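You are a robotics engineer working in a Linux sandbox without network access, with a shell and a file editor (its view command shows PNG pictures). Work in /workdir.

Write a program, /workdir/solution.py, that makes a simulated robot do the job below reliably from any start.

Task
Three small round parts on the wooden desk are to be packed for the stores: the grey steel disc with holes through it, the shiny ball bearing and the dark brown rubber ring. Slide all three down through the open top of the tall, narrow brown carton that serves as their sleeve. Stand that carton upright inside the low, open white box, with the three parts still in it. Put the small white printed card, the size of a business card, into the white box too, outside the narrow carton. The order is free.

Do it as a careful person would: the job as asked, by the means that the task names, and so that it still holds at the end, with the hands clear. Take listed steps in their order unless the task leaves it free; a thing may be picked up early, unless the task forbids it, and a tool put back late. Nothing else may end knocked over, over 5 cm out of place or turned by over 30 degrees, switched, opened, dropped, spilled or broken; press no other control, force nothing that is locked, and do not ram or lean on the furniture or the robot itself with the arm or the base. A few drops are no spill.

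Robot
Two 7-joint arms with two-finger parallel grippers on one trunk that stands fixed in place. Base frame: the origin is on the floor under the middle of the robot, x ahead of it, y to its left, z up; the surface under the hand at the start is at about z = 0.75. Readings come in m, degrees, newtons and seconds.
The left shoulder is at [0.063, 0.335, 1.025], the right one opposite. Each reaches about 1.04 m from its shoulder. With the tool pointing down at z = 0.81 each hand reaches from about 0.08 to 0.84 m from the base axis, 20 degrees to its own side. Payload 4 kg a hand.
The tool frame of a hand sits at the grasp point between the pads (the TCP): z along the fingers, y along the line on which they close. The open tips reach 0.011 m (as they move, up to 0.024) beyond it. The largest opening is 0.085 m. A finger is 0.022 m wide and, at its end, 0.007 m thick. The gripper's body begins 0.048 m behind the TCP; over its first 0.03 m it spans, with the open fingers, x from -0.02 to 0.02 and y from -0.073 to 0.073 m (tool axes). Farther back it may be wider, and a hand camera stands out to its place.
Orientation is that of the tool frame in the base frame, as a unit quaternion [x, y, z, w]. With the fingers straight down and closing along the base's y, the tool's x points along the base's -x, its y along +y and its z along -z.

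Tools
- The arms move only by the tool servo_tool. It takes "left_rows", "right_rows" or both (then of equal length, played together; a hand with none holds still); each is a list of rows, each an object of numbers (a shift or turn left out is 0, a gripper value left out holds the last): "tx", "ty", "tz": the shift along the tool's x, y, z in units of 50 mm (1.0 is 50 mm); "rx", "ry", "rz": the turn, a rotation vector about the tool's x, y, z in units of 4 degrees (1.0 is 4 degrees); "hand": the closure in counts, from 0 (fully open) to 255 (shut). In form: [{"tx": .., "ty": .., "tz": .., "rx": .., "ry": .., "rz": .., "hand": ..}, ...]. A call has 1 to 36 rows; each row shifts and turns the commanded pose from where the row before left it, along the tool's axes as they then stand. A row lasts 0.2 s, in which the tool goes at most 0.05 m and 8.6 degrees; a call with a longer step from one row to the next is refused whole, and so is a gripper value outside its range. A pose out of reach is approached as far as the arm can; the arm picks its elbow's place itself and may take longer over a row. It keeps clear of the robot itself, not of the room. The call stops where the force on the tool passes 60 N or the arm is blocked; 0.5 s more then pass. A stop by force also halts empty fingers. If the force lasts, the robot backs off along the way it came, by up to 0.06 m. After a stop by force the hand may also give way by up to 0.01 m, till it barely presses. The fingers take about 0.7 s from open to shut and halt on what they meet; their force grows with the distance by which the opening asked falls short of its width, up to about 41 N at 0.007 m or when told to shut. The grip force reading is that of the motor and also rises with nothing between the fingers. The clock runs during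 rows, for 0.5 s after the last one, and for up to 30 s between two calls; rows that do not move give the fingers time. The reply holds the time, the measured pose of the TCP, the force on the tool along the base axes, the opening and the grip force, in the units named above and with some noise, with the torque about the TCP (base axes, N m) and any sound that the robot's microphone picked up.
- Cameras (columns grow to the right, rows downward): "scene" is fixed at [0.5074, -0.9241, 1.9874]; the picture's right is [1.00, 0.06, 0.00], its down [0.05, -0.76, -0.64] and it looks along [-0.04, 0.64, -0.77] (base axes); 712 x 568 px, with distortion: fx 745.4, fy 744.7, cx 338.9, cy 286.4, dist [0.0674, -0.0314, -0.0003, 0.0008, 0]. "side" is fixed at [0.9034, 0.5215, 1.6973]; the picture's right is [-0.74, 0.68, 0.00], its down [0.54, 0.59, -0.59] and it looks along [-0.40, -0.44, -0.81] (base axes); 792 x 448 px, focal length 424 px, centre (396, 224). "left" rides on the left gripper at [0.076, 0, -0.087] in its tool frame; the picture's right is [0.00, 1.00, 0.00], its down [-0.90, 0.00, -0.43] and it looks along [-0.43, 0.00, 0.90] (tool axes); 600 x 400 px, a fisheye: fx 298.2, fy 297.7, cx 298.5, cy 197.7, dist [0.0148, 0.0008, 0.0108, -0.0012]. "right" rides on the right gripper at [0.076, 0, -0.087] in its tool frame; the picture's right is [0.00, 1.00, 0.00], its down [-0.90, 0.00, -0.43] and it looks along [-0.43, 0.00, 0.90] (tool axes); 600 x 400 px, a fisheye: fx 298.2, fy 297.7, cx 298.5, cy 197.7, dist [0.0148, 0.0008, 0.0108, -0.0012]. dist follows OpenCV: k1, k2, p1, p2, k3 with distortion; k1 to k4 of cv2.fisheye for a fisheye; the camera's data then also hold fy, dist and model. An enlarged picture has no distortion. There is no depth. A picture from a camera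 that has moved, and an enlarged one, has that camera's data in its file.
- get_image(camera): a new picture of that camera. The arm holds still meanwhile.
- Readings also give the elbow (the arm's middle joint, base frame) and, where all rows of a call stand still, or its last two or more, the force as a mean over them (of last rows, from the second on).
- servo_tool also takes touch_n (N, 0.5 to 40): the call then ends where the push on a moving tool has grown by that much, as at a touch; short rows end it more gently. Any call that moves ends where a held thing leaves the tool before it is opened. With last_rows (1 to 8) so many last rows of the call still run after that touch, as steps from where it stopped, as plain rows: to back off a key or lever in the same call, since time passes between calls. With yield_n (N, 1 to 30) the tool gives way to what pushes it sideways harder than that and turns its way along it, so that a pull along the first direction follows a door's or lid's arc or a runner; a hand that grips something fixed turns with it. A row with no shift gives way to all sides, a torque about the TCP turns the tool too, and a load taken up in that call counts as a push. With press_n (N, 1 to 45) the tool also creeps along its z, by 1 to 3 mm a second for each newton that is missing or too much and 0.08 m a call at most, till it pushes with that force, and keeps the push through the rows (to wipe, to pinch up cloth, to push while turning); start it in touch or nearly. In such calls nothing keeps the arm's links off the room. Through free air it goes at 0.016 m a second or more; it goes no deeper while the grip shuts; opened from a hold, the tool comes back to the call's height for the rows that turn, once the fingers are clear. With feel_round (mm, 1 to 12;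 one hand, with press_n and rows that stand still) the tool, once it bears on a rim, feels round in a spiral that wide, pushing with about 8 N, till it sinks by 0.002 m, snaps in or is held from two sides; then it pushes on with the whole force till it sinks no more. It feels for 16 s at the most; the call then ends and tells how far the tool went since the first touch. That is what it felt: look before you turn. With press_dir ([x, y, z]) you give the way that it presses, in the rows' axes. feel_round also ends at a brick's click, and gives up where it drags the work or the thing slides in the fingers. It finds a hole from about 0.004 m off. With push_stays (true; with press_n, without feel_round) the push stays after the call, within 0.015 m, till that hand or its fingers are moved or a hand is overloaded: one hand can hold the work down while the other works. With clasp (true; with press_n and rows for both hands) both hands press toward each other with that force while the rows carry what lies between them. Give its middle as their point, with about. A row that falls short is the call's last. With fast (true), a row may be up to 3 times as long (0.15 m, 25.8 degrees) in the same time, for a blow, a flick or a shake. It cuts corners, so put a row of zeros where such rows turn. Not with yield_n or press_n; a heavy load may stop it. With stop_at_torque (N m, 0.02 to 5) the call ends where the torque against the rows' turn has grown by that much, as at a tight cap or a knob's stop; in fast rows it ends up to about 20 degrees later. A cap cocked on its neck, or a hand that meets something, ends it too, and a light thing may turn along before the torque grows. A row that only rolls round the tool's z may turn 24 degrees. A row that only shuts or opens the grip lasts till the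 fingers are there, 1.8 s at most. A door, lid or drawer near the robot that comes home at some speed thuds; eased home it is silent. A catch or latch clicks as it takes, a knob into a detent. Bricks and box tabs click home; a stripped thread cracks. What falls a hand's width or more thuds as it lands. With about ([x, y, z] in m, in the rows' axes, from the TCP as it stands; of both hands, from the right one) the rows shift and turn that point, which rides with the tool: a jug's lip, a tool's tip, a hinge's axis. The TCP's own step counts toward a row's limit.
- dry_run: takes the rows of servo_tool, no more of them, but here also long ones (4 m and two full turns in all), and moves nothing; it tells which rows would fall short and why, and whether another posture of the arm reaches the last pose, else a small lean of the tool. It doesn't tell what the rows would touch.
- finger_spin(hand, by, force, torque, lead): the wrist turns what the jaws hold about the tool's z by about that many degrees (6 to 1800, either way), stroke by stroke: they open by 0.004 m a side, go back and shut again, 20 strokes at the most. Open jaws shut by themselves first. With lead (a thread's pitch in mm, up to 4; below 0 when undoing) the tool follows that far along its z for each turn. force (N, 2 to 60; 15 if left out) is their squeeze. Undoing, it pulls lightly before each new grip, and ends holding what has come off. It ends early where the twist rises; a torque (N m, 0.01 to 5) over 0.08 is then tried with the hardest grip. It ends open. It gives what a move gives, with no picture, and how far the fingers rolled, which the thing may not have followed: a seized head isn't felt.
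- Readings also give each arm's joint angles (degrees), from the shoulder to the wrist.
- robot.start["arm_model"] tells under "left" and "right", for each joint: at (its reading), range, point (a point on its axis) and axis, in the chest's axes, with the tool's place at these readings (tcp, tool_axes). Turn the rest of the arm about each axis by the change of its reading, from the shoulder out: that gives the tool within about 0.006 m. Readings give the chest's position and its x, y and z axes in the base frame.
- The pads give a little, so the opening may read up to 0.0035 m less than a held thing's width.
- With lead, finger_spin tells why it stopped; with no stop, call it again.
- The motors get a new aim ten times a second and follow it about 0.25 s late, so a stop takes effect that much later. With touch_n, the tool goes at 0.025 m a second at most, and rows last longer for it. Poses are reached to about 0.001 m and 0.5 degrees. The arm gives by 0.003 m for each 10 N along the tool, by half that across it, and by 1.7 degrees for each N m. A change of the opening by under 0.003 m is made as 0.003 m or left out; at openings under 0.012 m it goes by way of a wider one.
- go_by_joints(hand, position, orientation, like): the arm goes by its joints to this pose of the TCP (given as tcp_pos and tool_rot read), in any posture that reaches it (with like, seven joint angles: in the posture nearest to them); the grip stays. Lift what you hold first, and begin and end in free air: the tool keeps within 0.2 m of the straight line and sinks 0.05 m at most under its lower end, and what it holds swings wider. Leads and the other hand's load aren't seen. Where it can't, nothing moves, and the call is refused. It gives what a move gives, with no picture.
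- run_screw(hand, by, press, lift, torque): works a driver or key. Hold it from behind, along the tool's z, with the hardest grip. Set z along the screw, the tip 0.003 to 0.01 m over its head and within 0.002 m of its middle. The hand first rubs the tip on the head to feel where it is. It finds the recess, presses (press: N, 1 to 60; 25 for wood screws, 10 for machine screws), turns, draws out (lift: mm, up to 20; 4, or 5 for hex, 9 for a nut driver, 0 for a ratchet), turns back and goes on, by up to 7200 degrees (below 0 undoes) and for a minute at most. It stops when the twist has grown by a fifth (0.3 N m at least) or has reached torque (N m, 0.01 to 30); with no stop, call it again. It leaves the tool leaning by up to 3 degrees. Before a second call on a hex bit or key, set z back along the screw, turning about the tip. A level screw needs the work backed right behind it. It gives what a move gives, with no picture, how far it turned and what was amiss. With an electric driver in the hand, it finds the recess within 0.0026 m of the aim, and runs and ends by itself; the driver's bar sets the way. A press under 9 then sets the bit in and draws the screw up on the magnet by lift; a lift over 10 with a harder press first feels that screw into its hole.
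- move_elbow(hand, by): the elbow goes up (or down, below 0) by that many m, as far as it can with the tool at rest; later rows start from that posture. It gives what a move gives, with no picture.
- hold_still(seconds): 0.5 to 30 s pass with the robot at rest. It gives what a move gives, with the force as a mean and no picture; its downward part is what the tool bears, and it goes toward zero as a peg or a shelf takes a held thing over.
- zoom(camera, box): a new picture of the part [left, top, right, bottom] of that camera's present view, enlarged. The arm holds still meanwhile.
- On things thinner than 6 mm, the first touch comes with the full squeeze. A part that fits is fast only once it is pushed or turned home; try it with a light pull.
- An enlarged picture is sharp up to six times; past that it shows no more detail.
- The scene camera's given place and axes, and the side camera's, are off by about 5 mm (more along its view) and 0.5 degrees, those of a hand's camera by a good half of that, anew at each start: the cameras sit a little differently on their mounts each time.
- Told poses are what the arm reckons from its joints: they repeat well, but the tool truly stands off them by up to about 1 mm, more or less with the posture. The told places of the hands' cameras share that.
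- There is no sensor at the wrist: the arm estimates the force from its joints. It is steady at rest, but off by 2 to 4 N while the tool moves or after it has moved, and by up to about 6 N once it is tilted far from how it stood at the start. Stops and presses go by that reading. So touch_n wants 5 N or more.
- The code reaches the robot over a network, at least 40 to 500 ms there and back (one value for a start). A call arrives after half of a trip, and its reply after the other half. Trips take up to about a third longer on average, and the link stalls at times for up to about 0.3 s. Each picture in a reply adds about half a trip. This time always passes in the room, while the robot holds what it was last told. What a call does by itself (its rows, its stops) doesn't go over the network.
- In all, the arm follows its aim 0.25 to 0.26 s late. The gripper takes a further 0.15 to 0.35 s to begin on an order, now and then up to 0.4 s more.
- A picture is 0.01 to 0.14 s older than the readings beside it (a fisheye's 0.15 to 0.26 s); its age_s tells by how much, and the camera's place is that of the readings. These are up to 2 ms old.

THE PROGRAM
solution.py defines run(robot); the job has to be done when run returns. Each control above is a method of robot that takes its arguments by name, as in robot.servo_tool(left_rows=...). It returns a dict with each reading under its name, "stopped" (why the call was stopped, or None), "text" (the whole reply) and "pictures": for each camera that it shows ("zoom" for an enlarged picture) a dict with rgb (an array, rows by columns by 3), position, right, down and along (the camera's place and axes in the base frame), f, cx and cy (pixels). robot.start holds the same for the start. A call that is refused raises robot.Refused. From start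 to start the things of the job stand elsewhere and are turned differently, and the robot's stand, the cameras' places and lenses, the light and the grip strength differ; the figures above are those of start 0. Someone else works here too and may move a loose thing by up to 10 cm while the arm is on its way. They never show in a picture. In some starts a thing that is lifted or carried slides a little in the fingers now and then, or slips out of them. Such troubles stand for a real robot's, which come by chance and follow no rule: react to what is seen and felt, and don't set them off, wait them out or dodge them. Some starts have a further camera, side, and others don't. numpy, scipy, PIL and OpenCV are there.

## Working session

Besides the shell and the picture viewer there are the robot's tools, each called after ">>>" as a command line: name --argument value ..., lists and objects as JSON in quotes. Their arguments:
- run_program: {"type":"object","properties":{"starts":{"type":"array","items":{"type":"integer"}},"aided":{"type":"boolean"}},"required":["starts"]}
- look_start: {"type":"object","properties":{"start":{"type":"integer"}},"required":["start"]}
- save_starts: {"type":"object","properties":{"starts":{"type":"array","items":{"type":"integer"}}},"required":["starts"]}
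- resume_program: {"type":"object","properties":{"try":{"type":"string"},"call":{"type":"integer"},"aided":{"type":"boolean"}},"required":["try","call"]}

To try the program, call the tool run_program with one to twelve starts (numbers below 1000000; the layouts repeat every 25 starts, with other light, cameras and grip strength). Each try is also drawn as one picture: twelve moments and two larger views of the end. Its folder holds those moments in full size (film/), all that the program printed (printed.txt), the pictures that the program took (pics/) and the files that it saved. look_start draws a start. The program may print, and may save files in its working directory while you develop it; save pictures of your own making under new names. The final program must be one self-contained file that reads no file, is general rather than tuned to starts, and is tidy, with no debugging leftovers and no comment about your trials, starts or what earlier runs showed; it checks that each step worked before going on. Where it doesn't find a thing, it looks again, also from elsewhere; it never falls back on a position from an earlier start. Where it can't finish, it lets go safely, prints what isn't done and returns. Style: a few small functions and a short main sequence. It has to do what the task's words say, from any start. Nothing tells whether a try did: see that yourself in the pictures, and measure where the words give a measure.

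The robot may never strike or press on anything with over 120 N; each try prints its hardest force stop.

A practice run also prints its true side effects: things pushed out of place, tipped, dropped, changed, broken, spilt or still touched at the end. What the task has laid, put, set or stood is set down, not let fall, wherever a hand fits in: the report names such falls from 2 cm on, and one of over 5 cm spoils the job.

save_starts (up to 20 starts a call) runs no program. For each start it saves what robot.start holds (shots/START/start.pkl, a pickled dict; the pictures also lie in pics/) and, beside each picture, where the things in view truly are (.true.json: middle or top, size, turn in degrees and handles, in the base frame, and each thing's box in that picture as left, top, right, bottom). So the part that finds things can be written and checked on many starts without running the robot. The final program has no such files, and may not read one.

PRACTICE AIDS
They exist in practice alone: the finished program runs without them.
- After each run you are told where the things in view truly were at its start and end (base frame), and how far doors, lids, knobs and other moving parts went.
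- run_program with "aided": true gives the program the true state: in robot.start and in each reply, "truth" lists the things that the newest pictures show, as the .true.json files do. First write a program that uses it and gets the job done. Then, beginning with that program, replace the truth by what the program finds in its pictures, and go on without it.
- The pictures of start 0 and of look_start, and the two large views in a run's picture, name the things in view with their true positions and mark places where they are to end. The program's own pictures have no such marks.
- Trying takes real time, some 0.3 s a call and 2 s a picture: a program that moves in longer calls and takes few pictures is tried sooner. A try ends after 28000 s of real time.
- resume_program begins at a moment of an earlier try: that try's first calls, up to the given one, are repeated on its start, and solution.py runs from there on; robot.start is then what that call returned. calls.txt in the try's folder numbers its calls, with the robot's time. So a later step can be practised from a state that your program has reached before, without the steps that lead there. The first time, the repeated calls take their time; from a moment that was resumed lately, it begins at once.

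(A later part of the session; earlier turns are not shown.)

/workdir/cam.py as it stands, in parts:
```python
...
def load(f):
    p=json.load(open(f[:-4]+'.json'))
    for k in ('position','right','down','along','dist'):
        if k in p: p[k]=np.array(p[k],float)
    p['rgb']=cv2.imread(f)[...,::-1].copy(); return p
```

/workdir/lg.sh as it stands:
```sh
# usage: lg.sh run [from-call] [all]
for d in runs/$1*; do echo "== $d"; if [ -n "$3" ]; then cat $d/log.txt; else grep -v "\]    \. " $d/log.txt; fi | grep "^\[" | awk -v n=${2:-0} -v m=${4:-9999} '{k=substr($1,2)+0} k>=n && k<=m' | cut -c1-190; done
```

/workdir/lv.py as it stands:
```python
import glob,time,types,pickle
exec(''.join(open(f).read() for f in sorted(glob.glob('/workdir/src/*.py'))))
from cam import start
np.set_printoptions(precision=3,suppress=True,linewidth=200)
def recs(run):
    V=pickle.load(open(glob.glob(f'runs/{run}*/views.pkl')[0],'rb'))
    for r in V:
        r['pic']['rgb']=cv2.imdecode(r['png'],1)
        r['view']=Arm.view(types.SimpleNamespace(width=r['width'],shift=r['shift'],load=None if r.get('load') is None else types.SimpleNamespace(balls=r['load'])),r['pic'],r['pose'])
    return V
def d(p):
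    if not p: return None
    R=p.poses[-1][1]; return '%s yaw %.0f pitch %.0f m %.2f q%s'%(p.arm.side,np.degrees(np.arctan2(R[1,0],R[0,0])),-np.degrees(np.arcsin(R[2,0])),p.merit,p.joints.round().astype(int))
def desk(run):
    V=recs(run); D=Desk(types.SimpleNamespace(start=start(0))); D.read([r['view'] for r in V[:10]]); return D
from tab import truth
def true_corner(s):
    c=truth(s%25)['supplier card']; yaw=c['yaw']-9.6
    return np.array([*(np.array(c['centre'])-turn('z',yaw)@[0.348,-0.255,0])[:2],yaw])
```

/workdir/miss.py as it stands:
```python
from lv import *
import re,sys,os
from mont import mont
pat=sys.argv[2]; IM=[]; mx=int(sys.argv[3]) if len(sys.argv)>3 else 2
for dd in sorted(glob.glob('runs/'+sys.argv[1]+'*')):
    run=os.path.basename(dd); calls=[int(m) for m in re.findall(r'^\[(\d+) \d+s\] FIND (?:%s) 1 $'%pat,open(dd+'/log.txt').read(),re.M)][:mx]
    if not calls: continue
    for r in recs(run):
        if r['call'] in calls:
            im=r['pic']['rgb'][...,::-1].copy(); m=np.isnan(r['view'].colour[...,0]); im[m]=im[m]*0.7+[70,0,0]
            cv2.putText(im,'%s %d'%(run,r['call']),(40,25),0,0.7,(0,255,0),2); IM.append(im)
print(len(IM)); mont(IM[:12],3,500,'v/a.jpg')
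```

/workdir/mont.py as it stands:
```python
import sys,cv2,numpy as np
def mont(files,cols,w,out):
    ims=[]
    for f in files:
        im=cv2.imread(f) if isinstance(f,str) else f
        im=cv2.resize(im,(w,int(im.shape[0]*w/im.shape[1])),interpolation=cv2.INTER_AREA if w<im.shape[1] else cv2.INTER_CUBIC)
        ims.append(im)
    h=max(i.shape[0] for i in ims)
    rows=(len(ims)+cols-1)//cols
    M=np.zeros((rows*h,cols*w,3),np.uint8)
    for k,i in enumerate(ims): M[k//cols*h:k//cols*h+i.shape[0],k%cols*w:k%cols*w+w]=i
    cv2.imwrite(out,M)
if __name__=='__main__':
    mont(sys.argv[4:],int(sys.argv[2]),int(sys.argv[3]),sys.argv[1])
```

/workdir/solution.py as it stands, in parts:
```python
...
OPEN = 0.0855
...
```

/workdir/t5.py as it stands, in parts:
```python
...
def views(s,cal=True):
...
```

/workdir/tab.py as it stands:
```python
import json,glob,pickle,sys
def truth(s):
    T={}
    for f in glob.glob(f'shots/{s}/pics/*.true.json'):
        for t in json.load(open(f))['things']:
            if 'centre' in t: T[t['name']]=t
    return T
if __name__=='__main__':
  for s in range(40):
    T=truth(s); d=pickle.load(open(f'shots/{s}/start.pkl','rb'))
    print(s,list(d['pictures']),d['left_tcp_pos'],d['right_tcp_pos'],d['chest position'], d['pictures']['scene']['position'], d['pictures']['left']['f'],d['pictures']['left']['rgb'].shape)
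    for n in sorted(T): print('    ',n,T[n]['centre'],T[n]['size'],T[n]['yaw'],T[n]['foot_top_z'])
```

>>> run_program --starts '[52,53,62,63,64,65,66,67,68,69,70,72]' --aided true

```text
start 52: the program ran to its end; ended at 641 s after 293 calls; force stops 0; side effects: none; picture: runs/015_start52/film.png
truly, at the start (base frame, m): threading die middle [0.57, 0.042, 0.757], turned 99.0 degrees; narrow carton middle [0.494, 0.173, 0.835], turned 85.0 degrees; ball bearing middle [0.48, 0.091, 0.756], turned -72.0 degrees; oil seal middle [0.637, -0.227, 0.754], turned -62.0 degrees; small white box top [0.494, -0.193, 0.754], turned 32.0 degrees; supplier card middle [0.765, 0.22, 0.75], turned 4.0 degrees; small white box middle [0.494, -0.193, 0.785], turned 32.0 degrees
truly, at the end (base frame, m): threading die middle [0.462, -0.169, 0.777], turned 32.0 degrees; narrow carton middle [0.474, -0.165, 0.839], turned -58.0 degrees; ball bearing middle [0.489, -0.168, 0.806], turned 54.0 degrees; oil seal middle [0.465, -0.153, 0.78], turned 30.0 degrees; small white box top [0.494, -0.193, 0.754], turned 32.0 degrees; supplier card middle [0.504, -0.226, 0.754], turned -59.0 degrees; small white box middle [0.494, -0.193, 0.785], turned 32.0 degrees; desk chair seat middle [0.399, -0.267, 0.599], turned to -0.0 degrees (shut -170.0, open 170.0)
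truly, parts that move: far pedestal top drawer slides from 0 (shut) to 400 (open) mm: 20 at the start, 20 to 20 on the way, 20 at the end; desk chair seat turns from -170 (shut) to 170 (open) degrees: -0 at the start, -0 to -0 on the way, -0 at the end
Looking again: the card is not where it was expected
Done.

start 53: the program ran to its end; ended at 472 s after 259 calls; force stops 0; side effects: none; picture: runs/015_start53/film.png
truly, at the start (base frame, m): threading die middle [0.816, 0.118, 0.757], turned -179.0 degrees; narrow carton middle [0.753, 0.079, 0.835], turned -160.0 degrees; ball bearing middle [0.665, -0.024, 0.756], turned 18.0 degrees; oil seal middle [0.775, 0.203, 0.754], turned -172.0 degrees; small white box top [0.674, -0.212, 0.754], turned -103.0 degrees; supplier card middle [0.782, 0.286, 0.75], turned 14.0 degrees; small white box middle [0.674, -0.212, 0.785], turned -103.0 degrees
truly, at the end (base frame, m): threading die middle [0.636, -0.191, 0.81], turned 87.0 degrees; narrow carton middle [0.643, -0.205, 0.839], turned 167.0 degrees; ball bearing middle [0.635, -0.213, 0.778], turned -130.0 degrees; oil seal middle [0.65, -0.208, 0.779], turned 16.0 degrees; small white box top [0.674, -0.212, 0.754], turned -103.0 degrees; supplier card middle [0.706, -0.224, 0.754], turned -13.0 degrees; small white box middle [0.674, -0.212, 0.785], turned -103.0 degrees; desk chair seat middle [0.505, -0.256, 0.599], turned to -0.0 degrees (shut -170.0, open 170.0)
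truly, parts that move: far pedestal top drawer slides from 0 (shut) to 400 (open) mm: 20 at the start, 20 to 20 on the way, 20 at the end; desk chair seat turns from -170 (shut) to 170 (open) degrees: -0 at the start, -0 to -0 on the way, -0 at the end
Done.

start 62: the program ran to its end; ended at 503 s after 240 calls; force stops 0; side effects: none; picture: runs/015_start62/film.png
truly, at the start (base frame, m): threading die middle [0.417, 0.162, 0.757], turned 127.0 degrees; narrow carton middle [0.542, 0.225, 0.835], turned 177.0 degrees; ball bearing middle [0.555, -0.098, 0.756], turned 73.0 degrees; oil seal middle [0.677, -0.04, 0.754], turned -85.0 degrees; small white box top [0.521, -0.26, 0.754], turned -155.0 degrees; supplier card middle [0.707, 0.289, 0.75], turned 8.0 degrees; small white box middle [0.521, -0.26, 0.785], turned -155.0 degrees
truly, at the end (base frame, m): threading die middle [0.504, -0.228, 0.797], turned 163.0 degrees; narrow carton middle [0.506, -0.229, 0.839], turned 115.0 degrees; ball bearing middle [0.507, -0.228, 0.783], turned 103.0 degrees; oil seal middle [0.508, -0.228, 0.771], turned 12.0 degrees; small white box top [0.521, -0.26, 0.754], turned -155.0 degrees; supplier card middle [0.528, -0.292, 0.754], turned -64.0 degrees; small white box middle [0.521, -0.26, 0.785], turned -155.0 degrees; desk chair seat middle [0.371, -0.219, 0.599], turned to -0.0 degrees (shut -170.0, open 170.0)
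truly, parts that move: desk chair seat turns from -170 (shut) to 170 (open) degrees: -0 at the start, -0 to -0 on the way, -0 at the end; far pedestal top drawer slides from 0 (shut) to 400 (open) mm: 20 at the start, 20 to 20 on the way, 20 at the end
Done.

start 63: the program ran to its end; ended at 501 s after 253 calls; force stops 0; side effects: none; picture: runs/015_start63/film.png
truly, at the start (base frame, m): threading die middle [0.448, -0.02, 0.757], turned 123.0 degrees; narrow carton middle [0.532, 0.055, 0.835], turned -25.0 degrees; ball bearing middle [0.703, -0.113, 0.756], turned 32.0 degrees; oil seal middle [0.595, 0.226, 0.754], turned 2.0 degrees; small white box top [0.515, -0.283, 0.754], turned 171.0 degrees; supplier card middle [0.698, 0.297, 0.75], turned 12.0 degrees; small white box middle [0.515, -0.283, 0.785], turned 171.0 degrees
truly, at the end (base frame, m): threading die middle [0.514, -0.304, 0.776], turned -5.0 degrees; narrow carton middle [0.51, -0.316, 0.839], turned -98.0 degrees; ball bearing middle [0.511, -0.324, 0.778], turned -171.0 degrees; oil seal middle [0.509, -0.319, 0.813], turned 27.0 degrees; small white box top [0.515, -0.283, 0.754], turned 171.0 degrees; supplier card middle [0.514, -0.244, 0.754], turned 82.0 degrees; small white box middle [0.515, -0.283, 0.785], turned 171.0 degrees; desk chair seat middle [0.405, -0.237, 0.599], turned to -0.0 degrees (shut -170.0, open 170.0)
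truly, parts that move: desk chair seat turns from -170 (shut) to 170 (open) degrees: -0 at the start, -0 to -0 on the way, -0 at the end; far pedestal top drawer slides from 0 (shut) to 400 (open) mm: 20 at the start, 20 to 20 on the way, 20 at the end
Done.

start 64: the program ran to its end; ended at 688 s after 355 calls; force stops 0; side effects: none; picture: runs/015_start64/film.png
truly, at the start (base frame, m): threading die middle [0.588, 0.088, 0.757], turned 46.0 degrees; narrow carton middle [0.693, -0.011, 0.835], turned -93.0 degrees; ball bearing middle [0.728, -0.2, 0.756], turned -44.0 degrees; oil seal middle [0.596, -0.129, 0.754], turned 116.0 degrees; small white box top [0.669, -0.399, 0.754], turned -69.0 degrees; supplier card middle [0.794, 0.232, 0.75], turned 11.0 degrees; small white box middle [0.669, -0.399, 0.785], turned -69.0 degrees
truly, at the end (base frame, m): threading die middle [0.634, -0.408, 0.776], turned 108.0 degrees; narrow carton middle [0.637, -0.413, 0.839], turned -158.0 degrees; ball bearing middle [0.637, -0.426, 0.81], turned 110.0 degrees; oil seal middle [0.621, -0.416, 0.78], turned -68.0 degrees; small white box top [0.669, -0.399, 0.754], turned -69.0 degrees; supplier card middle [0.7, -0.38, 0.754], turned -159.0 degrees; small white box middle [0.669, -0.399, 0.785], turned -69.0 degrees; hub drawing middle [1.009, -0.496, 0.75], its own corners [[1.079, -0.633, 0.75], [1.161, -0.473, 0.75], [0.939, -0.359, 0.751], [0.856, -0.519, 0.75]], 100% lying open; desk chair seat middle [0.487, -0.294, 0.599], turned to -0.0 degrees (shut -170.0, open 170.0)
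truly, parts that move: far pedestal top drawer slides from 0 (shut) to 400 (open) mm: 20 at the start, 20 to 20 on the way, 20 at the end; desk chair seat turns from -170 (shut) to 170 (open) degrees: -0 at the start, -0 to -0 on the way, -0 at the end
Looking again: the card is not in the right hand
Done.

start 65: the program ran to its end; ended at 1032 s after 536 calls; force stops 0; side effects: none; picture: runs/015_start65/film.png
truly, at the start (base frame, m): threading die middle [0.511, 0.153, 0.757], turned 48.0 degrees; narrow carton middle [0.643, 0.068, 0.835], turned -125.0 degrees; ball bearing middle [0.53, 0.017, 0.756], turned 43.0 degrees; oil seal middle [0.674, -0.053, 0.754], turned 43.0 degrees; small white box top [0.535, -0.276, 0.754], turned -2.0 degrees; supplier card middle [0.774, 0.223, 0.75], turned 7.0 degrees; small white box middle [0.535, -0.276, 0.785], turned -2.0 degrees
truly, at the end (base frame, m): threading die middle [0.653, 0.09, 0.796], turned -34.0 degrees; narrow carton middle [0.645, 0.097, 0.835], turned -139.0 degrees; ball bearing middle [0.638, 0.095, 0.773], turned 131.0 degrees; oil seal middle [0.651, 0.091, 0.83], turned 142.0 degrees; small white box top [0.535, -0.276, 0.754], turned -2.0 degrees; supplier card middle [0.532, -0.241, 0.754], turned 88.0 degrees; small white box middle [0.535, -0.276, 0.785], turned -2.0 degrees; small mug middle [0.872, 0.137, 0.793], turned -23.0 degrees
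truly, parts that move: far pedestal top drawer slides from 0 (shut) to 400 (open) mm: 20 at the start, 20 to 20 on the way, 20 at the end; desk chair seat turns from -170 (shut) to 170 (open) degrees: -0 at the start, -0 to -0 on the way, -0 at the end
Looking again: the carton is not in the right hand
Looking again: the carton is not in the right hand
Looking again: the carton is not in the right hand
Looking again: the carton is not in the right hand
Looking again: the carton is not in the right hand
Looking again: the carton is not in the right hand
Looking again: the carton is not in the right hand
Looking again: the carton is not in the right hand
Not done: the carton does not stand in the white box

start 66: the program ran to its end; ended at 644 s after 308 calls; force stops 0; side effects: none; picture: runs/015_start66/film.png
truly, at the start (base frame, m): threading die middle [0.471, 0.126, 0.757], turned 40.0 degrees; narrow carton middle [0.633, 0.056, 0.835], turned 76.0 degrees; ball bearing middle [0.56, -0.04, 0.756], turned 164.0 degrees; oil seal middle [0.586, -0.262, 0.754], turned 43.0 degrees; small white box top [0.432, -0.129, 0.754], turned -176.0 degrees; supplier card middle [0.743, 0.236, 0.75], turned 6.0 degrees; small white box middle [0.432, -0.129, 0.785], turned -176.0 degrees
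truly, at the end (base frame, m): threading die middle [0.411, -0.164, 0.776], turned 94.0 degrees; narrow carton middle [0.435, -0.16, 0.839], turned 94.0 degrees; ball bearing middle [0.438, -0.154, 0.778], turned -179.0 degrees; oil seal middle [0.441, -0.174, 0.779], turned -1.0 degrees; small white box top [0.432, -0.129, 0.754], turned -176.0 degrees; supplier card middle [0.421, -0.092, 0.754], turned 93.0 degrees; small white box middle [0.432, -0.129, 0.785], turned -176.0 degrees
truly, parts that move: desk chair seat turns from -170 (shut) to 170 (open) degrees: -0 at the start, -0 to -0 on the way, -0 at the end; far pedestal top drawer slides from 0 (shut) to 400 (open) mm: 20 at the start, 20 to 20 on the way, 20 at the end
Looking again: it found no way there; nothing moved
Done.

start 67: the program ran to its end; ended at 553 s after 256 calls; force stops 0; side effects: none; picture: runs/015_start67/film.png
truly, at the start (base frame, m): threading die middle [0.628, 0.099, 0.757], turned 71.0 degrees; narrow carton middle [0.779, 0.057, 0.835], turned -10.0 degrees; ball bearing middle [0.462, 0.127, 0.756], turned -171.0 degrees; oil seal middle [0.737, 0.14, 0.754], turned 174.0 degrees; small white box top [0.58, -0.133, 0.754], turned -142.0 degrees; supplier card middle [0.75, 0.269, 0.75], turned 15.0 degrees; small white box middle [0.58, -0.133, 0.785], turned -142.0 degrees
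truly, at the end (base frame, m): threading die middle [0.548, -0.115, 0.776], turned 38.0 degrees; narrow carton middle [0.56, -0.11, 0.839], turned -52.0 degrees; ball bearing middle [0.56, -0.092, 0.806], turned -141.0 degrees; oil seal middle [0.554, -0.12, 0.836], turned 69.0 degrees; small white box top [0.58, -0.133, 0.754], turned -142.0 degrees; supplier card middle [0.595, -0.167, 0.754], turned -53.0 degrees; small white box middle [0.58, -0.133, 0.785], turned -142.0 degrees; desk chair seat middle [0.48, -0.277, 0.599], turned to -0.0 degrees (shut -170.0, open 170.0)
truly, parts that move: far pedestal top drawer slides from 0 (shut) to 400 (open) mm: 20 at the start, 20 to 20 on the way, 20 at the end; desk chair seat turns from -170 (shut) to 170 (open) degrees: -0 at the start, -0 to -0 on the way, -0 at the end
Done.

start 68: the program ran to its end; ended at 640 s after 350 calls; force stops 0; side effects: none; picture: runs/015_start68/film.png
truly, at the start (base frame, m): threading die middle [0.494, 0.053, 0.757], turned 74.0 degrees; narrow carton middle [0.712, 0.075, 0.835], turned 126.0 degrees; ball bearing middle [0.531, -0.013, 0.756], turned 113.0 degrees; oil seal middle [0.759, -0.168, 0.754], turned -27.0 degrees; small white box top [0.503, -0.177, 0.754], turned 4.0 degrees; supplier card middle [0.765, 0.186, 0.75], turned 6.0 degrees; small white box middle [0.503, -0.177, 0.785], turned 4.0 degrees
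truly, at the end (base frame, m): threading die middle [0.516, -0.199, 0.777], turned -176.0 degrees; narrow carton middle [0.505, -0.211, 0.839], turned 94.0 degrees; ball bearing middle [0.491, -0.212, 0.805], turned 119.0 degrees; oil seal middle [0.515, -0.22, 0.815], turned -175.0 degrees; small white box top [0.503, -0.176, 0.754], turned 4.0 degrees; supplier card middle [0.493, -0.138, 0.754], turned 96.0 degrees; small white box middle [0.503, -0.176, 0.785], turned 4.0 degrees; desk chair seat middle [0.411, -0.31, 0.599], turned to -0.0 degrees (shut -170.0, open 170.0)
truly, parts that move: far pedestal top drawer slides from 0 (shut) to 400 (open) mm: 20 at the start, 20 to 20 on the way, 20 at the end; desk chair seat turns from -170 (shut) to 170 (open) degrees: -0 at the start, -0 to -0 on the way, -0 at the end
Looking again: it found no way there; nothing moved
Looking again: the card is not where it was expected
Done.

start 69: the program ran to its end; ended at 517 s after 253 calls; force stops 0; side effects: none; picture: runs/015_start69/film.png
truly, at the start (base frame, m): threading die middle [0.679, 0.004, 0.757], turned 72.0 degrees; narrow carton middle [0.796, 0.037, 0.835], turned -120.0 degrees; ball bearing middle [0.566, -0.061, 0.756], turned -131.0 degrees; oil seal middle [0.806, -0.114, 0.754], turned -12.0 degrees; small white box top [0.601, -0.24, 0.754], turned -26.0 degrees; supplier card middle [0.776, 0.263, 0.75], turned 10.0 degrees; small white box middle [0.601, -0.24, 0.785], turned -26.0 degrees
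truly, at the end (base frame, m): threading die middle [0.602, -0.269, 0.776], turned -46.0 degrees; narrow carton middle [0.589, -0.271, 0.839], turned -117.0 degrees; ball bearing middle [0.576, -0.274, 0.777], turned -43.0 degrees; oil seal middle [0.587, -0.26, 0.815], turned -124.0 degrees; small white box top [0.601, -0.24, 0.754], turned -26.0 degrees; supplier card middle [0.611, -0.207, 0.754], turned 64.0 degrees; small white box middle [0.601, -0.24, 0.785], turned -26.0 degrees; desk chair seat middle [0.464, -0.26, 0.599], turned to -0.0 degrees (shut -170.0, open 170.0)
truly, parts that move: far pedestal top drawer slides from 0 (shut) to 400 (open) mm: 20 at the start, 20 to 20 on the way, 20 at the end; desk chair seat turns from -170 (shut) to 170 (open) degrees: -0 at the start, -0 to -0 on the way, -0 at the end
Done.

start 70: the program ran to its end; ended at 670 s after 294 calls; force stops 0; side effects: none; picture: runs/015_start70/film.png
truly, at the start (base frame, m): threading die middle [0.463, 0.003, 0.757], turned 128.0 degrees; narrow carton middle [0.567, -0.072, 0.835], turned -163.0 degrees; ball bearing middle [0.702, -0.174, 0.756], turned 12.0 degrees; oil seal middle [0.58, 0.048, 0.754], turned -158.0 degrees; small white box top [0.573, -0.362, 0.754], turned -44.0 degrees; supplier card middle [0.672, 0.143, 0.75], turned 14.0 degrees; small white box middle [0.573, -0.362, 0.785], turned -44.0 degrees
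truly, at the end (base frame, m): threading die middle [0.549, -0.382, 0.797], turned -130.0 degrees; narrow carton middle [0.55, -0.384, 0.839], turned 45.0 degrees; ball bearing middle [0.549, -0.384, 0.783], turned 116.0 degrees; oil seal middle [0.547, -0.382, 0.771], turned -58.0 degrees; small white box top [0.573, -0.362, 0.754], turned -44.0 degrees; supplier card middle [0.592, -0.328, 0.754], turned 46.0 degrees; small white box middle [0.573, -0.362, 0.785], turned -44.0 degrees; desk chair seat middle [0.393, -0.399, 0.599], turned to -0.0 degrees (shut -170.0, open 170.0)
truly, parts that move: far pedestal top drawer slides from 0 (shut) to 400 (open) mm: 20 at the start, 20 to 20 on the way, 20 at the end; desk chair seat turns from -170 (shut) to 170 (open) degrees: -0 at the start, -0 to -0 on the way, -0 at the end
Looking again: the card is not where it was expected
Done.

start 72: the program ran to its end; ended at 529 s after 262 calls; force stops 0; side effects: none; picture: runs/015_start72/film.png
truly, at the start (base frame, m): threading die middle [0.751, -0.031, 0.757], turned 173.0 degrees; narrow carton middle [0.624, 0.088, 0.835], turned -99.0 degrees; ball bearing middle [0.712, 0.05, 0.756], turned -171.0 degrees; oil seal middle [0.72, 0.181, 0.754], turned -176.0 degrees; small white box top [0.632, -0.333, 0.754], turned -79.0 degrees; supplier card middle [0.785, 0.26, 0.75], turned 11.0 degrees; small white box middle [0.632, -0.333, 0.785], turned -79.0 degrees
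truly, at the end (base frame, m): threading die middle [0.584, -0.329, 0.777], turned 101.0 degrees; narrow carton middle [0.6, -0.336, 0.839], turned -169.0 degrees; ball bearing middle [0.598, -0.331, 0.778], turned 101.0 degrees; oil seal middle [0.616, -0.335, 0.78], turned 101.0 degrees; small white box top [0.632, -0.333, 0.754], turned -79.0 degrees; supplier card middle [0.666, -0.319, 0.754], turned 12.0 degrees; small white box middle [0.632, -0.333, 0.785], turned -79.0 degrees; desk chair seat middle [0.483, -0.269, 0.599], turned to -0.0 degrees (shut -170.0, open 170.0); hub drawing middle [1.007, -0.465, 0.75], its own corners [[1.079, -0.602, 0.75], [1.159, -0.441, 0.75], [0.936, -0.329, 0.751], [0.855, -0.49, 0.75]], 100% lying open
truly, parts that move: desk chair seat turns from -170 (shut) to 170 (open) degrees: -0 at the start, -0 to -0 on the way, -0 at the end; far pedestal top drawer slides from 0 (shut) to 400 (open) mm: 20 at the start, 20 to 20 on the way, 20 at the end
Done.
```

```bash
cd /workdir && bash lg.sh 015_start65 0 a | grep -v -E "TRUTH (thr|ball|oil)" | grep -B6 SETBACK | cut -c1-135 | head -24; for r in 015_start66 015_start68; do bash lg.sh $r 0 a | grep -v TRUTH | grep -B2 -A1 REFUSED | cut -c1-140; done;  bash lg.sh 015_start64 0 a | grep -B7 SETBACK | cut -c1-150; python3 miss.py 015 card 2
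```

```text
[198 444s]    . servo right 4 [0.6647, 0.0884, 0.9501] f [2.4, 0.0, 0.9] w 0.0851 0.0 q [32 55 -1 38 -4 73 18] 
[199 447s]    . servo right 13 [0.6647, 0.088, 0.8997] f [1.3, -0.7, 1.4] w 0.0851 0.0 q [32 56 -1 44 -4 65 19] 
[200 448s]    . servo right 1 [0.6647, 0.088, 0.9] f [1.6, -0.6, 1.4] w 0.0763 0.1 q [32 56 -1 44 -4 65 19] 
[201 450s]    . servo right 1 [0.6645, 0.0877, 0.9014] f [1.1, -1.3, 3.3] w 0.0655 24.4 q [32 56 -1 44 -4 65 19] 
[202 452s]    . servo right 7 [0.6646, 0.0877, 0.9104] f [2.1, -0.4, 0.6] w 0.0677 0.0 q [32 56 -1 43 -4 67 18] 
[202 452s] STOPPED stopped in row 1 (right hand): the held thing left the tool; the commanded pose is now the measured one
[202 452s] SETBACK the carton is not in the right hand
--
[243 528s]    . servo right 5 [0.6616, 0.0909, 1.0013] f [1.7, -0.3, 0.3] w 0.0851 0.1 q [33 55 -2 29 -3 81 16] 
[245 529s] FIND carton 1 [ 0.661  0.09  48.9  ] 0.87 err rton [-0.5  0.6] -1.1
[246 531s]    . servo right 4 [0.6603, 0.0896, 0.9494] f [1.9, -0.7, -0.6] w 0.0851 0.0 q [32 54 -2 40 -3 71 16] 
[247 534s]    . servo right 13 [0.6599, 0.089, 0.8995] f [3.7, -0.2, 0.6] w 0.0851 0.0 q [32 56 -2 46 -3 64 16] 
[248 535s]    . servo right 1 [0.6598, 0.089, 0.9001] f [3.0, -0.5, 0.4] w 0.0763 0.0 q [32 55 -2 46 -3 64 16] 
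[249 537s]    . servo right 1 [0.6601, 0.0888, 0.9002] f [3.2, -1.0, 0.5] w 0.0684 0.6 q [32 55 -2 46 -2 64 16] 
[249 537s] SETBACK the carton is not in the right hand
--
[290 608s]    . servo right 5 [0.6602, 0.0906, 0.9995] f [2.5, -1.5, 0.7] w 0.0851 0.1 q [33 54 -2 30 -2 81 14] 
[292 609s] FIND carton 1 [ 0.659  0.09  47.663] 0.86 err rton [-1.5  0.9] -0.3
[293 611s]    . servo right 4 [0.6587, 0.0899, 0.9493] f [3.1, 0.5, -0.5] w 0.0851 0.2 q [33 54 -2 40 -2 71 15] 
[294 614s]    . servo right 13 [0.658, 0.0897, 0.8998] f [2.1, 0.0, 0.8] w 0.0851 0.2 q [32 55 -2 47 -2 63 15] 
[295 616s]    . servo right 1 [0.6579, 0.0897, 0.9004] f [0.8, 0.2, 0.4] w 0.0763 0.1 q [33 55 -2 47 -2 63 15] 
[296 617s]    . servo right 1 [0.6581, 0.0895, 0.9005] f [1.7, -0.6, 0.9] w 0.0684 0.5 q [33 55 -2 47 -2 63 15] 
[296 617s] SETBACK the carton is not in the right hand
--
[42 82s] LOWWAY part []
[43 85s]    . servo right 10 [0.5851, -0.2629, 1.1209] f [-0.2, 1.0, -1.1] w 0.0295 7.6 q [   4   26    3   60  -10   89 -122] 
[43 85s] REFUSED go_by_joints it found no way there; nothing moved [  4.  20.   0. 108.  96. -64. -57.]
[44 91s]    . go_by right 0 [0.8057, -0.3459, 1.1868] f [0.8, -1.8, -0.2] w 0.0295 7.7 q [  4  23   3  83  38  11 -84] 
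[44 91s] REFUSED go_by_joints it found no way there; nothing moved [  4.  20.   0. 108.  96. -64. -57.]
[44 91s] REFUSED go_by_joints it found no way there; nothing moved [  4.  22.   2.  96.  67. -26. -70.]
[44 91s] > set_down
--
[99 202s]    . servo right 4 [0.6262, 0.0358, 0.9836] f [-0.3, -1.4, 0.1] w 0.0516 0.1 q [-10  49 -32  93 -78  40 134] 
[100 204s]    . servo right 5 [0.6261, 0.0362, 1.1196] f [-0.1, -1.5, 1.4] w 0.0516 0.1 q [ -8  36 -29  85 -68  47 108] 
[100 204s] REFUSED go_by_joints it found no way there; nothing moved [ 38.  25.   0.  68.   5.  60. -10.]
[101 208s]    . go_by right 0 [0.5591, 0.07, 1.1202] f [0.4, -1.0, 0.0] w 0.0516 0.1 q [ 16  29 -14  68 -29  62  44] 
[66 119s] LOWWAY part []
[67 122s]    . servo left 10 [0.5315, -0.0127, 1.1204] f [-0.5, 0.4, -1.7] w 0.0396 32.3 q [  33   33    2   48   -8   92 -137] 
[67 122s] REFUSED go_by_joints it found no way there; nothing moved [-16.  33.   0.  86. 100. -66. -66.]
[68 128s]    . go_by left 0 [0.887, 0.2739, 1.2234] f [0.7, 2.3, -3.8] w 0.0388 31.6 q [   7   33   -1   67   48   13 -103] 
[68 128s] REFUSED go_by_joints it found no way there; nothing moved [-16.  33.   0.  86. 100. -66. -66.]
[68 128s] REFUSED go_by_joints it found no way there; nothing moved [ -5.  33.  -0.  77.  74. -26. -84.]
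[68 128s] > set_down
--
[139 261s] LOWWAY part []
[140 264s]    . servo left 11 [0.6631, -0.0916, 1.1201] f [0.3, 0.4, -2.2] w 0.03 9.0 q [ 39  42  -3  38  15  72 153] 
[140 264s] REFUSED go_by_joints it found no way there; nothing moved [ -7.  31.   0.  71. -51.  63.  83.]
[141 267s]    . go_by left 0 [0.68, 0.0531, 1.1205] f [0.3, 1.1, -2.0] w 0.03 9.0 q [ 14  37  -5  47 -15  75 116] 
[168 342s] > lay_card
[168 342s] LOWWAY card 0.259
[169 343s]    . servo right 3 [0.6607, 0.1816, 1.0093] f [-0.6, 0.9, -1.5] w 0.0007 19.9 q [ 41  46   1  54  -1  45 -90] 
[169 343s]       TRUTH supplier card [0.669, 0.201, 0.983] yaw 41.0 tilt 55  in right tool [-9.5 -0.4 32.4]
[170 344s]    . servo right 20 [0.6647, 0.1028, 1.0103] f [-0.8, 1.9, 0.0] w 0.0 20.9 q [ 35  39   0  68  -2  38 -86] thud
[170 344s] HEARD thud
[170 344s] STOPPED stopped in row 3 (right hand): the held thing left the tool; the commanded pose is now the measured one
[170 344s] SETBACK the card is not in the right hand
4
```

```bash
cd /workdir && for d in runs/01[245]*; do echo -n "$(basename $d) "; grep -A14 "> pick_carton" $d/log.txt | grep -E "servo (left|right) 1 " | sed -E 's/.* w ([0-9.]+ [0-9.]+) q.*/\1/' | awk '$1<0.0545 || ($1>0.06 && $1<0.0745) {printf "%s/%s ", $1,$2}'; echo; done
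```

```text
012_start50 0.0541/20.0 0.0612/15.1 0.0604/30.1 0.0604/11.2 0.0612/14.9 0.0604/30.4 0.0612/14.6 0.0604/29.5 0.0612/14.9 0.0612/14.3 
012_start52 
012_start53 0.0516/13.3 
012_start54 0.0504/6.5 
012_start55 0.0496/4.9 
012_start56 0.0501/3.3 
012_start57 0.05/4.9 0.0496/6.5 0.0496/4.1 0.0496/6.4 0.05/3.7 0.0496/6.5 0.05/4.4 
012_start58 
014_start50 0.0532/19.9 0.0524/16.3 0.0532/19.9 0.0604/10.2 
014_start52 0.0697/6.9 
014_start53 0.0508/9.6 0.0508/8.6 0.0516/13.2 0.0508/9.6 0.0512/13.1 0.0508/9.2 0.0512/10.2 
014_start55 0.05/5.0 
014_start58 0.05/11.9 
014_start71 0.0504/4.4 
015_start52 0.0497/6.7 
015_start53 0.0508/8.5 0.0696/11.5 
015_start62 0.0693/7.1 
015_start63 0.0502/3.2 
015_start64 0.05/6.6 
015_start65 0.0655/24.4 0.0684/0.6 0.0684/0.5 0.0684/0.4 0.0684/0.0 0.0684/0.6 0.0684/0.1 0.0684/0.3 
015_start66 0.0696/5.7 
015_start67 0.07/5.1 
015_start68 0.0496/8.0 
015_start69 0.0526/17.6 
015_start70 0.05/6.7 
015_start72 0.05/4.4 0.05/5.3 
```

```bash
cd /workdir && bash lg.sh 015_start65 190 a 300 | grep -E "narrow|FIND carton" | cut -c1-135 | head -20; cat > t17.py <<'EOF'
from lv import *
from mont import mont
import sys
R=[r for r in recs(sys.argv[1]) if sys.argv[2] in r['stack']]
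print([r['truth']['narrow carton'].get('size') for r in R], R[0]['truth']['narrow carton'])
mont([r['pic']['rgb'][...,::-1] for r in R][:3],3,600,'v/a.jpg')
EOF
python3 t17.py 015_start65 pick_carton; python3 - <<'EOF'
import glob,pickle
for f in sorted(glob.glob('/workdir/runs/015*/views.pkl')):
    T=pickle.load(open(f,'rb'))[9]['truth']; print(f[-17:-10],[T[n]['size'] for n in sorted(T)])
EOF
```

```text
[197 442s] FIND carton 1 [ 0.664  0.088 50.362] 0.89 err rton [-0.5 -0.1] -0.6
[203 454s]       TRUTH narrow carton [0.661, 0.089, 0.835] yaw -130.0 tilt 0 
[235 506s] FIND carton 10 [ 0.662  0.091 48.9  ] 0.79 err rton [0.9 1.8] -1.1
[245 529s] FIND carton 1 [ 0.661  0.09  48.9  ] 0.87 err rton [-0.5  0.6] -1.1
[282 584s] FIND carton 10 [ 0.66   0.091 48.   ] 0.76 err rton [-0.1  1.8] 0.0
[292 609s] FIND carton 1 [ 0.659  0.09  47.663] 0.86 err rton [-1.5  0.9] -0.3
[[0.05, 0.07, 0.17], [0.05, 0.07, 0.17], [0.05, 0.07, 0.17], [0.05, 0.07, 0.17], [0.05, 0.07, 0.17], [0.05, 0.07, 0.17], [0.05, 0.07, 0.17], [0.05, 0.07, 0.17]] {'name': 'narrow carton', 'centre': [0.665, 0.088, 0.835], 'size': [0.05, 0.07, 0.17], 'yaw': -129.0, 'tilt': 0, 'foot_top_z': [0.75, 0.92]}
start52 [[0.04, 0.04, 0.012], [0.05, 0.07, 0.17], [0.044, 0.044, 0.009], [0.12, 0.16, 0.07], [0.055, 0.085, 0.001], [0.038, 0.038, 0.014]]
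start53 [[0.04, 0.04, 0.012], [0.05, 0.07, 0.17], [0.044, 0.044, 0.009], [0.12, 0.16, 0.07], [0.055, 0.085, 0.001], [0.038, 0.038, 0.014]]
start62 [[0.04, 0.04, 0.012], [0.05, 0.07, 0.17], [0.044, 0.044, 0.009], [0.12, 0.16, 0.07], [0.055, 0.085, 0.001], [0.038, 0.038, 0.014]]
start63 [[0.04, 0.04, 0.012], [0.05, 0.07, 0.17], [0.044, 0.044, 0.009], [0.12, 0.16, 0.07], [0.055, 0.085, 0.001], [0.038, 0.038, 0.014]]
start64 [[0.04, 0.04, 0.012], [0.05, 0.07, 0.17], [0.044, 0.044, 0.009], [0.12, 0.16, 0.07], [0.055, 0.085, 0.001], [0.038, 0.038, 0.014]]
start65 [[0.04, 0.04, 0.012], [0.05, 0.07, 0.17], [0.044, 0.044, 0.009], [0.12, 0.16, 0.07], [0.055, 0.085, 0.001], [0.038, 0.038, 0.014]]
start66 [[0.04, 0.04, 0.012], [0.05, 0.07, 0.17], [0.044, 0.044, 0.009], [0.12, 0.16, 0.07], [0.055, 0.085, 0.001], [0.038, 0.038, 0.014]]
start67 [[0.04, 0.04, 0.012], [0.05, 0.07, 0.17], [0.044, 0.044, 0.009], [0.12, 0.16, 0.07], [0.055, 0.085, 0.001], [0.038, 0.038, 0.014]]
start68 [[0.04, 0.04, 0.012], [0.05, 0.07, 0.17], [0.044, 0.044, 0.009], [0.12, 0.16, 0.07], [0.055, 0.085, 0.001], [0.038, 0.038, 0.014]]
start69 [[0.04, 0.04, 0.012], [0.05, 0.07, 0.17], [0.044, 0.044, 0.009], [0.12, 0.16, 0.07], [0.055, 0.085, 0.001], [0.038, 0.038, 0.014]]
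start70 [[0.04, 0.04, 0.012], [0.05, 0.07, 0.17], [0.044, 0.044, 0.009], [0.12, 0.16, 0.07], [0.055, 0.085, 0.001], [0.038, 0.038, 0.014]]
start72 [[0.04, 0.04, 0.012], [0.05, 0.07, 0.17], [0.044, 0.044, 0.009], [0.12, 0.16, 0.07], [0.055, 0.085, 0.001], [0.038, 0.038, 0.014]]
```

View /workdir/v/a.jpg

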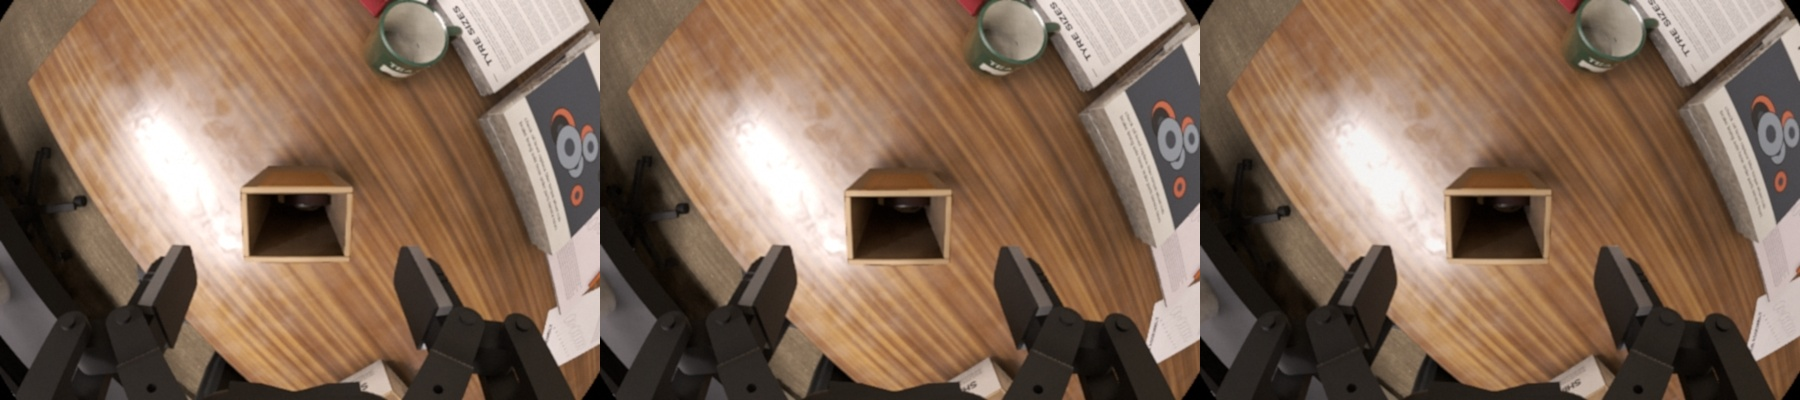

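```bash
cd /workdir && for r in 012_start50 014_start50 015_start69 015_start62 015_start63; do echo $r; grep -v -E "TRUTH (thr|ball|oil)" runs/$r/log.txt | grep -A17 "> pick_carton" | grep -E "servo|narrow" | sed -E 's/\] +\. servo (left|right) ([0-9]+).* w ([0-9.]+ [0-9.]+) q.*/ \2 w \3/; s/.*TRUTH narrow.*tilt/ tilt/' | tr '\n' ' ' | fold -w 2000 | cut -c1-1500; echo; done; python3 t17.py 014_start50 pick_carton >/dev/null; cp v/a.jpg v/b.jpg;  python3 t17.py 012_start50 pick_carton > /dev/null; python3 -c "
import cv2,numpy as np
cv2.imwrite('v/a.jpg',np.vstack([cv2.imread('v/a.jpg'),cv2.imread('v/b.jpg')]))"
```

```text
012_start50
[235 459s 6 w 0.0139 0.1 [237 466s 1 w 0.0848 0.1 [238 467s 5 w 0.0848 0.1 [241 470s 4 w 0.0848 0.0 [242 473s 13 w 0.0848 0.0 [243 474s 1 w 0.0559 0.1 [244 476s 1 w 0.0541 20.0 [245 478s 9 w 0.0536 19.7  tilt 0  in right tool [-34.1  -0.   55.7] [246 484s 27 w 0.0532 17.7  tilt 0  in right tool [-32.3  -0.7  56. ] [249 493s 36 w 0.0529 17.4 [291 556s 5 w 0.0828 0.2 [293 560s 1 w 0.0828 0.0 [294 562s 5 w 0.0828 0.0 [297 564s 4 w 0.0828 0.1 [298 568s 13 w 0.0828 0.1 [299 569s 1 w 0.0612 15.1 [300 571s 1 w 0.0604 30.1 [301 573s 9 w 0.06 29.4  tilt 0  in right tool [-46.3   0.5  46.6] [302 579s 27 w 0.0597 27.4  tilt 1  in right tool [-45.2   0.8  46. ] [305 588s 36 w 0.0592 33.5 [347 650s 5 w 0.0852 0.1 [349 655s 1 w 0.0852 0.0 [350 656s 5 w 0.0852 0.2 [353 659s 4 w 0.0852 0.0 [354 662s 13 w 0.0852 0.2 [355 664s 1 w 0.0604 11.2 [356 665s 1 w 0.0592 29.2 [357 668s 9 w 0.0588 28.4  tilt 0  in right tool [-47.7   0.2  46.6] [358 674s 27 w 0.058 32.4  tilt 0  in right tool [-45.7   0.9  47. ] [361 682s 36 w 0.0576 31.1 [403 749s 5 w 0.0852 0.0 [405 757s 1 w 0.0852 0.1 [406 759s 5 w 0.0852 0.0 [409 761s 4 w 0.0852 0.0 [410 764s 13 w 0.0852 0.1 [411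 766s 1 w 0.0612 14.9 [412 767s 1 w 0.0604 30.4 [413 770s 9 w 0.0604 29.3  tilt 0  in right tool [-46.7  -0.2  45.5] [414 776s 27 w 0.0597 27.5  tilt 0  in right tool [-45.3   0.1  45.5] [417 784s 36 w 0.0592 33.0 [459 847s 5 w 0.0852 0.0 [461 854s 1 w 0.0852 0.1 [462 855s 5 w 0.0852 0.2 [465 858s 4 w 0.0852 0.0 [466 861s 13 w 0.0852 0.0 [4
n right tool [-45.3  -0.3  46.6] [529 981s 36 w 0.058 28.1 [571 1052s 5 w 0.0852 0.1 [573 1056s 1 w 0.0852 0.0 [574 1057s 5 w 0.0852 0.1 [577 1060s 4 w 0.0852 0.0 [578 1063s 13 w 0.0852 0.1 [579 1065s 1 w 0.0612 14.3 [580 1066s 1 w 0.06 28.6 [581 1068s 9 w 0.06 27.9  tilt 0  in right tool [-46.   -0.3  46.2] [582 1075s 28 w 0.0597 27.4  tilt 1  in right tool [-45.4   1.   46.3] [585 1083s 36 w 0.0592 32.7 

014_start50
[197 396s 7 w 0.0139 0.1 [199 402s 1 w 0.0852 0.2 [200 403s 5 w 0.0852 0.1 [203 406s 4 w 0.0852 0.1 [204 409s 13 w 0.0852 0.1 [205 410s 1 w 0.0564 0.0 [206 412s 1 w 0.0532 19.9 [207 414s 7 w 0.0529 18.4  tilt 0  in right tool [34.9  0.4 54.7] [208 418s 17 w 0.0529 18.2  tilt 0  in right tool [33.7  0.6 55.5] [251 492s 1 w 0.0852 0.1 [252 494s 5 w 0.0852 0.2 [255 496s 4 w 0.0852 0.0 [256 500s 13 w 0.0852 0.1 [257 501s 1 w 0.0564 0.0 [258 502s 1 w 0.0524 16.3 [259 504s 7 w 0.052 15.8  tilt 0  in right tool [34.8  0.2 56.1] [260 508s 18 w 0.052 14.8  tilt 0  in right tool [33.7  1.2 56.3] [263 511s 5 w 0.052 15.1 [306 581s 5 w 0.0721 0.1 [308 587s 1 w 0.0852 0.1 [309 589s 5 w 0.0852 0.2 [312 592s 4 w 0.0852 0.0 [313 595s 13 w 0.0852 0.1 [314 596s 1 w 0.0559 0.0 [315 597s 1 w 0.0532 19.9 [316 599s 7 w 0.0529 18.1  tilt 0  in right tool [35.2  0.4 55.7] [317 603s 18 w 0.0529 18.0  tilt 1  in right tool [33.4  0.4 55.7] [363 678s 3 w 0.0724 0.0 [365 683s 1 w 0.0852 0.0 [366 685s 5 w 0.0852 0.1 [369 687s 4 w 0.0852 0.0 [370 690s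 13 w 0.0852 0.1 [371 692s 1 w 0.0604 10.2 [372 693s 1 w 0.0585 30.5 [373 695s 7 w 0.058 29.3  tilt 0  in right tool [-47.2   0.8  46.9] [374 701s 26 w 0.0576 28.1  tilt 0  in right tool [-44.5   0.7  47.3] [377 704s 6 w 0.0576 28.6  tilt 0  in right tool [-44.9   0.7  46.9] 

015_start69
[198 424s 5 w 0.014 0.0 [201 434s 1 w 0.0853 0.1 [202 435s 5 w 0.0853 0.0 [205 438s 4 w 0.0853 0.1 [206 441s 13 w 0.0853 0.0 [207 442s 1 w 0.0565 0.0 [208 443s 1 w 0.0526 17.6 [209 445s 7 w 0.0526 17.0  tilt 0  in left tool [-32.4  -0.1  56.6] [210 449s 14 w 0.0518 16.5  tilt 0  in left tool [-32.4  -0.2  57.4] [211 454s 24 w 0.0518 16.4  tilt 0  in left tool [-32.8   0.1  57.6] 

015_start62
[184 400s 5 w 0.0141 0.0 [186 405s 1 w 0.0851 0.1 [187 407s 5 w 0.0851 0.1 [190 410s 4 w 0.0851 0.1 [191 414s 13 w 0.0851 0.1 [192 415s 1 w 0.0763 0.1 [193 417s 1 w 0.0693 7.1 [194 419s 7 w 0.07 8.3 [195 422s 13 w 0.0695 6.9 [198 426s 8 w 0.0693 6.0 [199 432s 24 w 0.0693 6.2  tilt 0  in right tool [-32.2   0.6  57. ] 

015_start63
[197 414s 5 w 0.0139 0.0 [199 420s 1 w 0.0851 0.1 [200 421s 4 w 0.0851 0.1 [203 424s 4 w 0.0851 0.1 [204 427s 13 w 0.0851 0.0 [205 428s 1 w 0.0561 0.0 [206 429s 1 w 0.0502 3.2 [207 431s 7 w 0.0495 3.6  tilt 1  in right tool [-16.3   0.3  62.7] [208 435s 15 w 0.0495 3.8  tilt 0  in right tool [-16.1   0.   63.2] [211 437s 6 w 0.0495 4.1  tilt 0  in right tool [-16.3   0.3  63.2] 
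```

View /workdir/v/a.jpg

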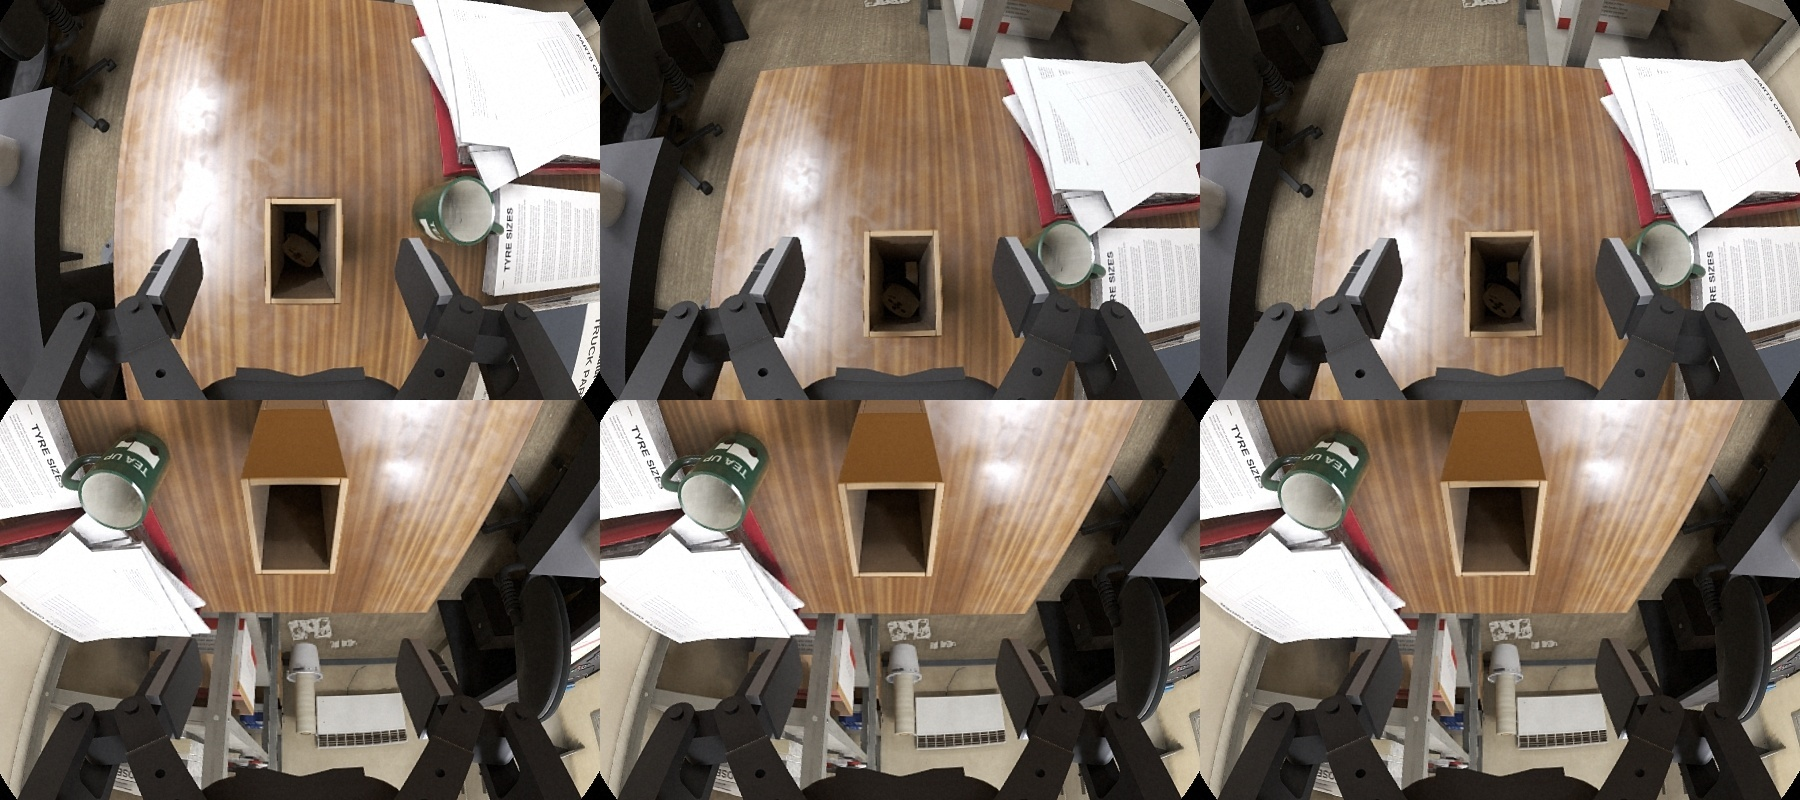

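```bash
cd /workdir && sed -n 199,203p runs/015_start65/calls.txt | cut -c1-200; cat src/*.py > solution.py; cat >> solution.py <<'EOF'

def run(robot):
    def g(w,n=1):
        r=robot.servo_tool(right_rows=[{"hand":255*(1-w/OPEN)}]*n); print(w,r['time'],r['right_width'],r['right_finger_force'],r['right_tcp_pos'],r['stopped'])
    def still():
        r=robot.servo_tool(right_rows=[{}]); print(' ',r['time'],r['right_width'],r['right_finger_force'])
    robot.get_image(camera='right')
    g(0.068); robot.get_image(camera='right'); still(); still(); robot.get_image(camera='right')
    g(0.08); robot.get_image(camera='right')
    for w in (0.072,0.068,0.0645,0.061,0.08,0.072,0.068,0.0645): g(w); still()
EOF
```

```text
199 447.0 s servo_tool
200 448.4 s servo_tool
201 450.5 s servo_tool
202 451.5 s servo_tool
203 453.8 s servo_tool
```

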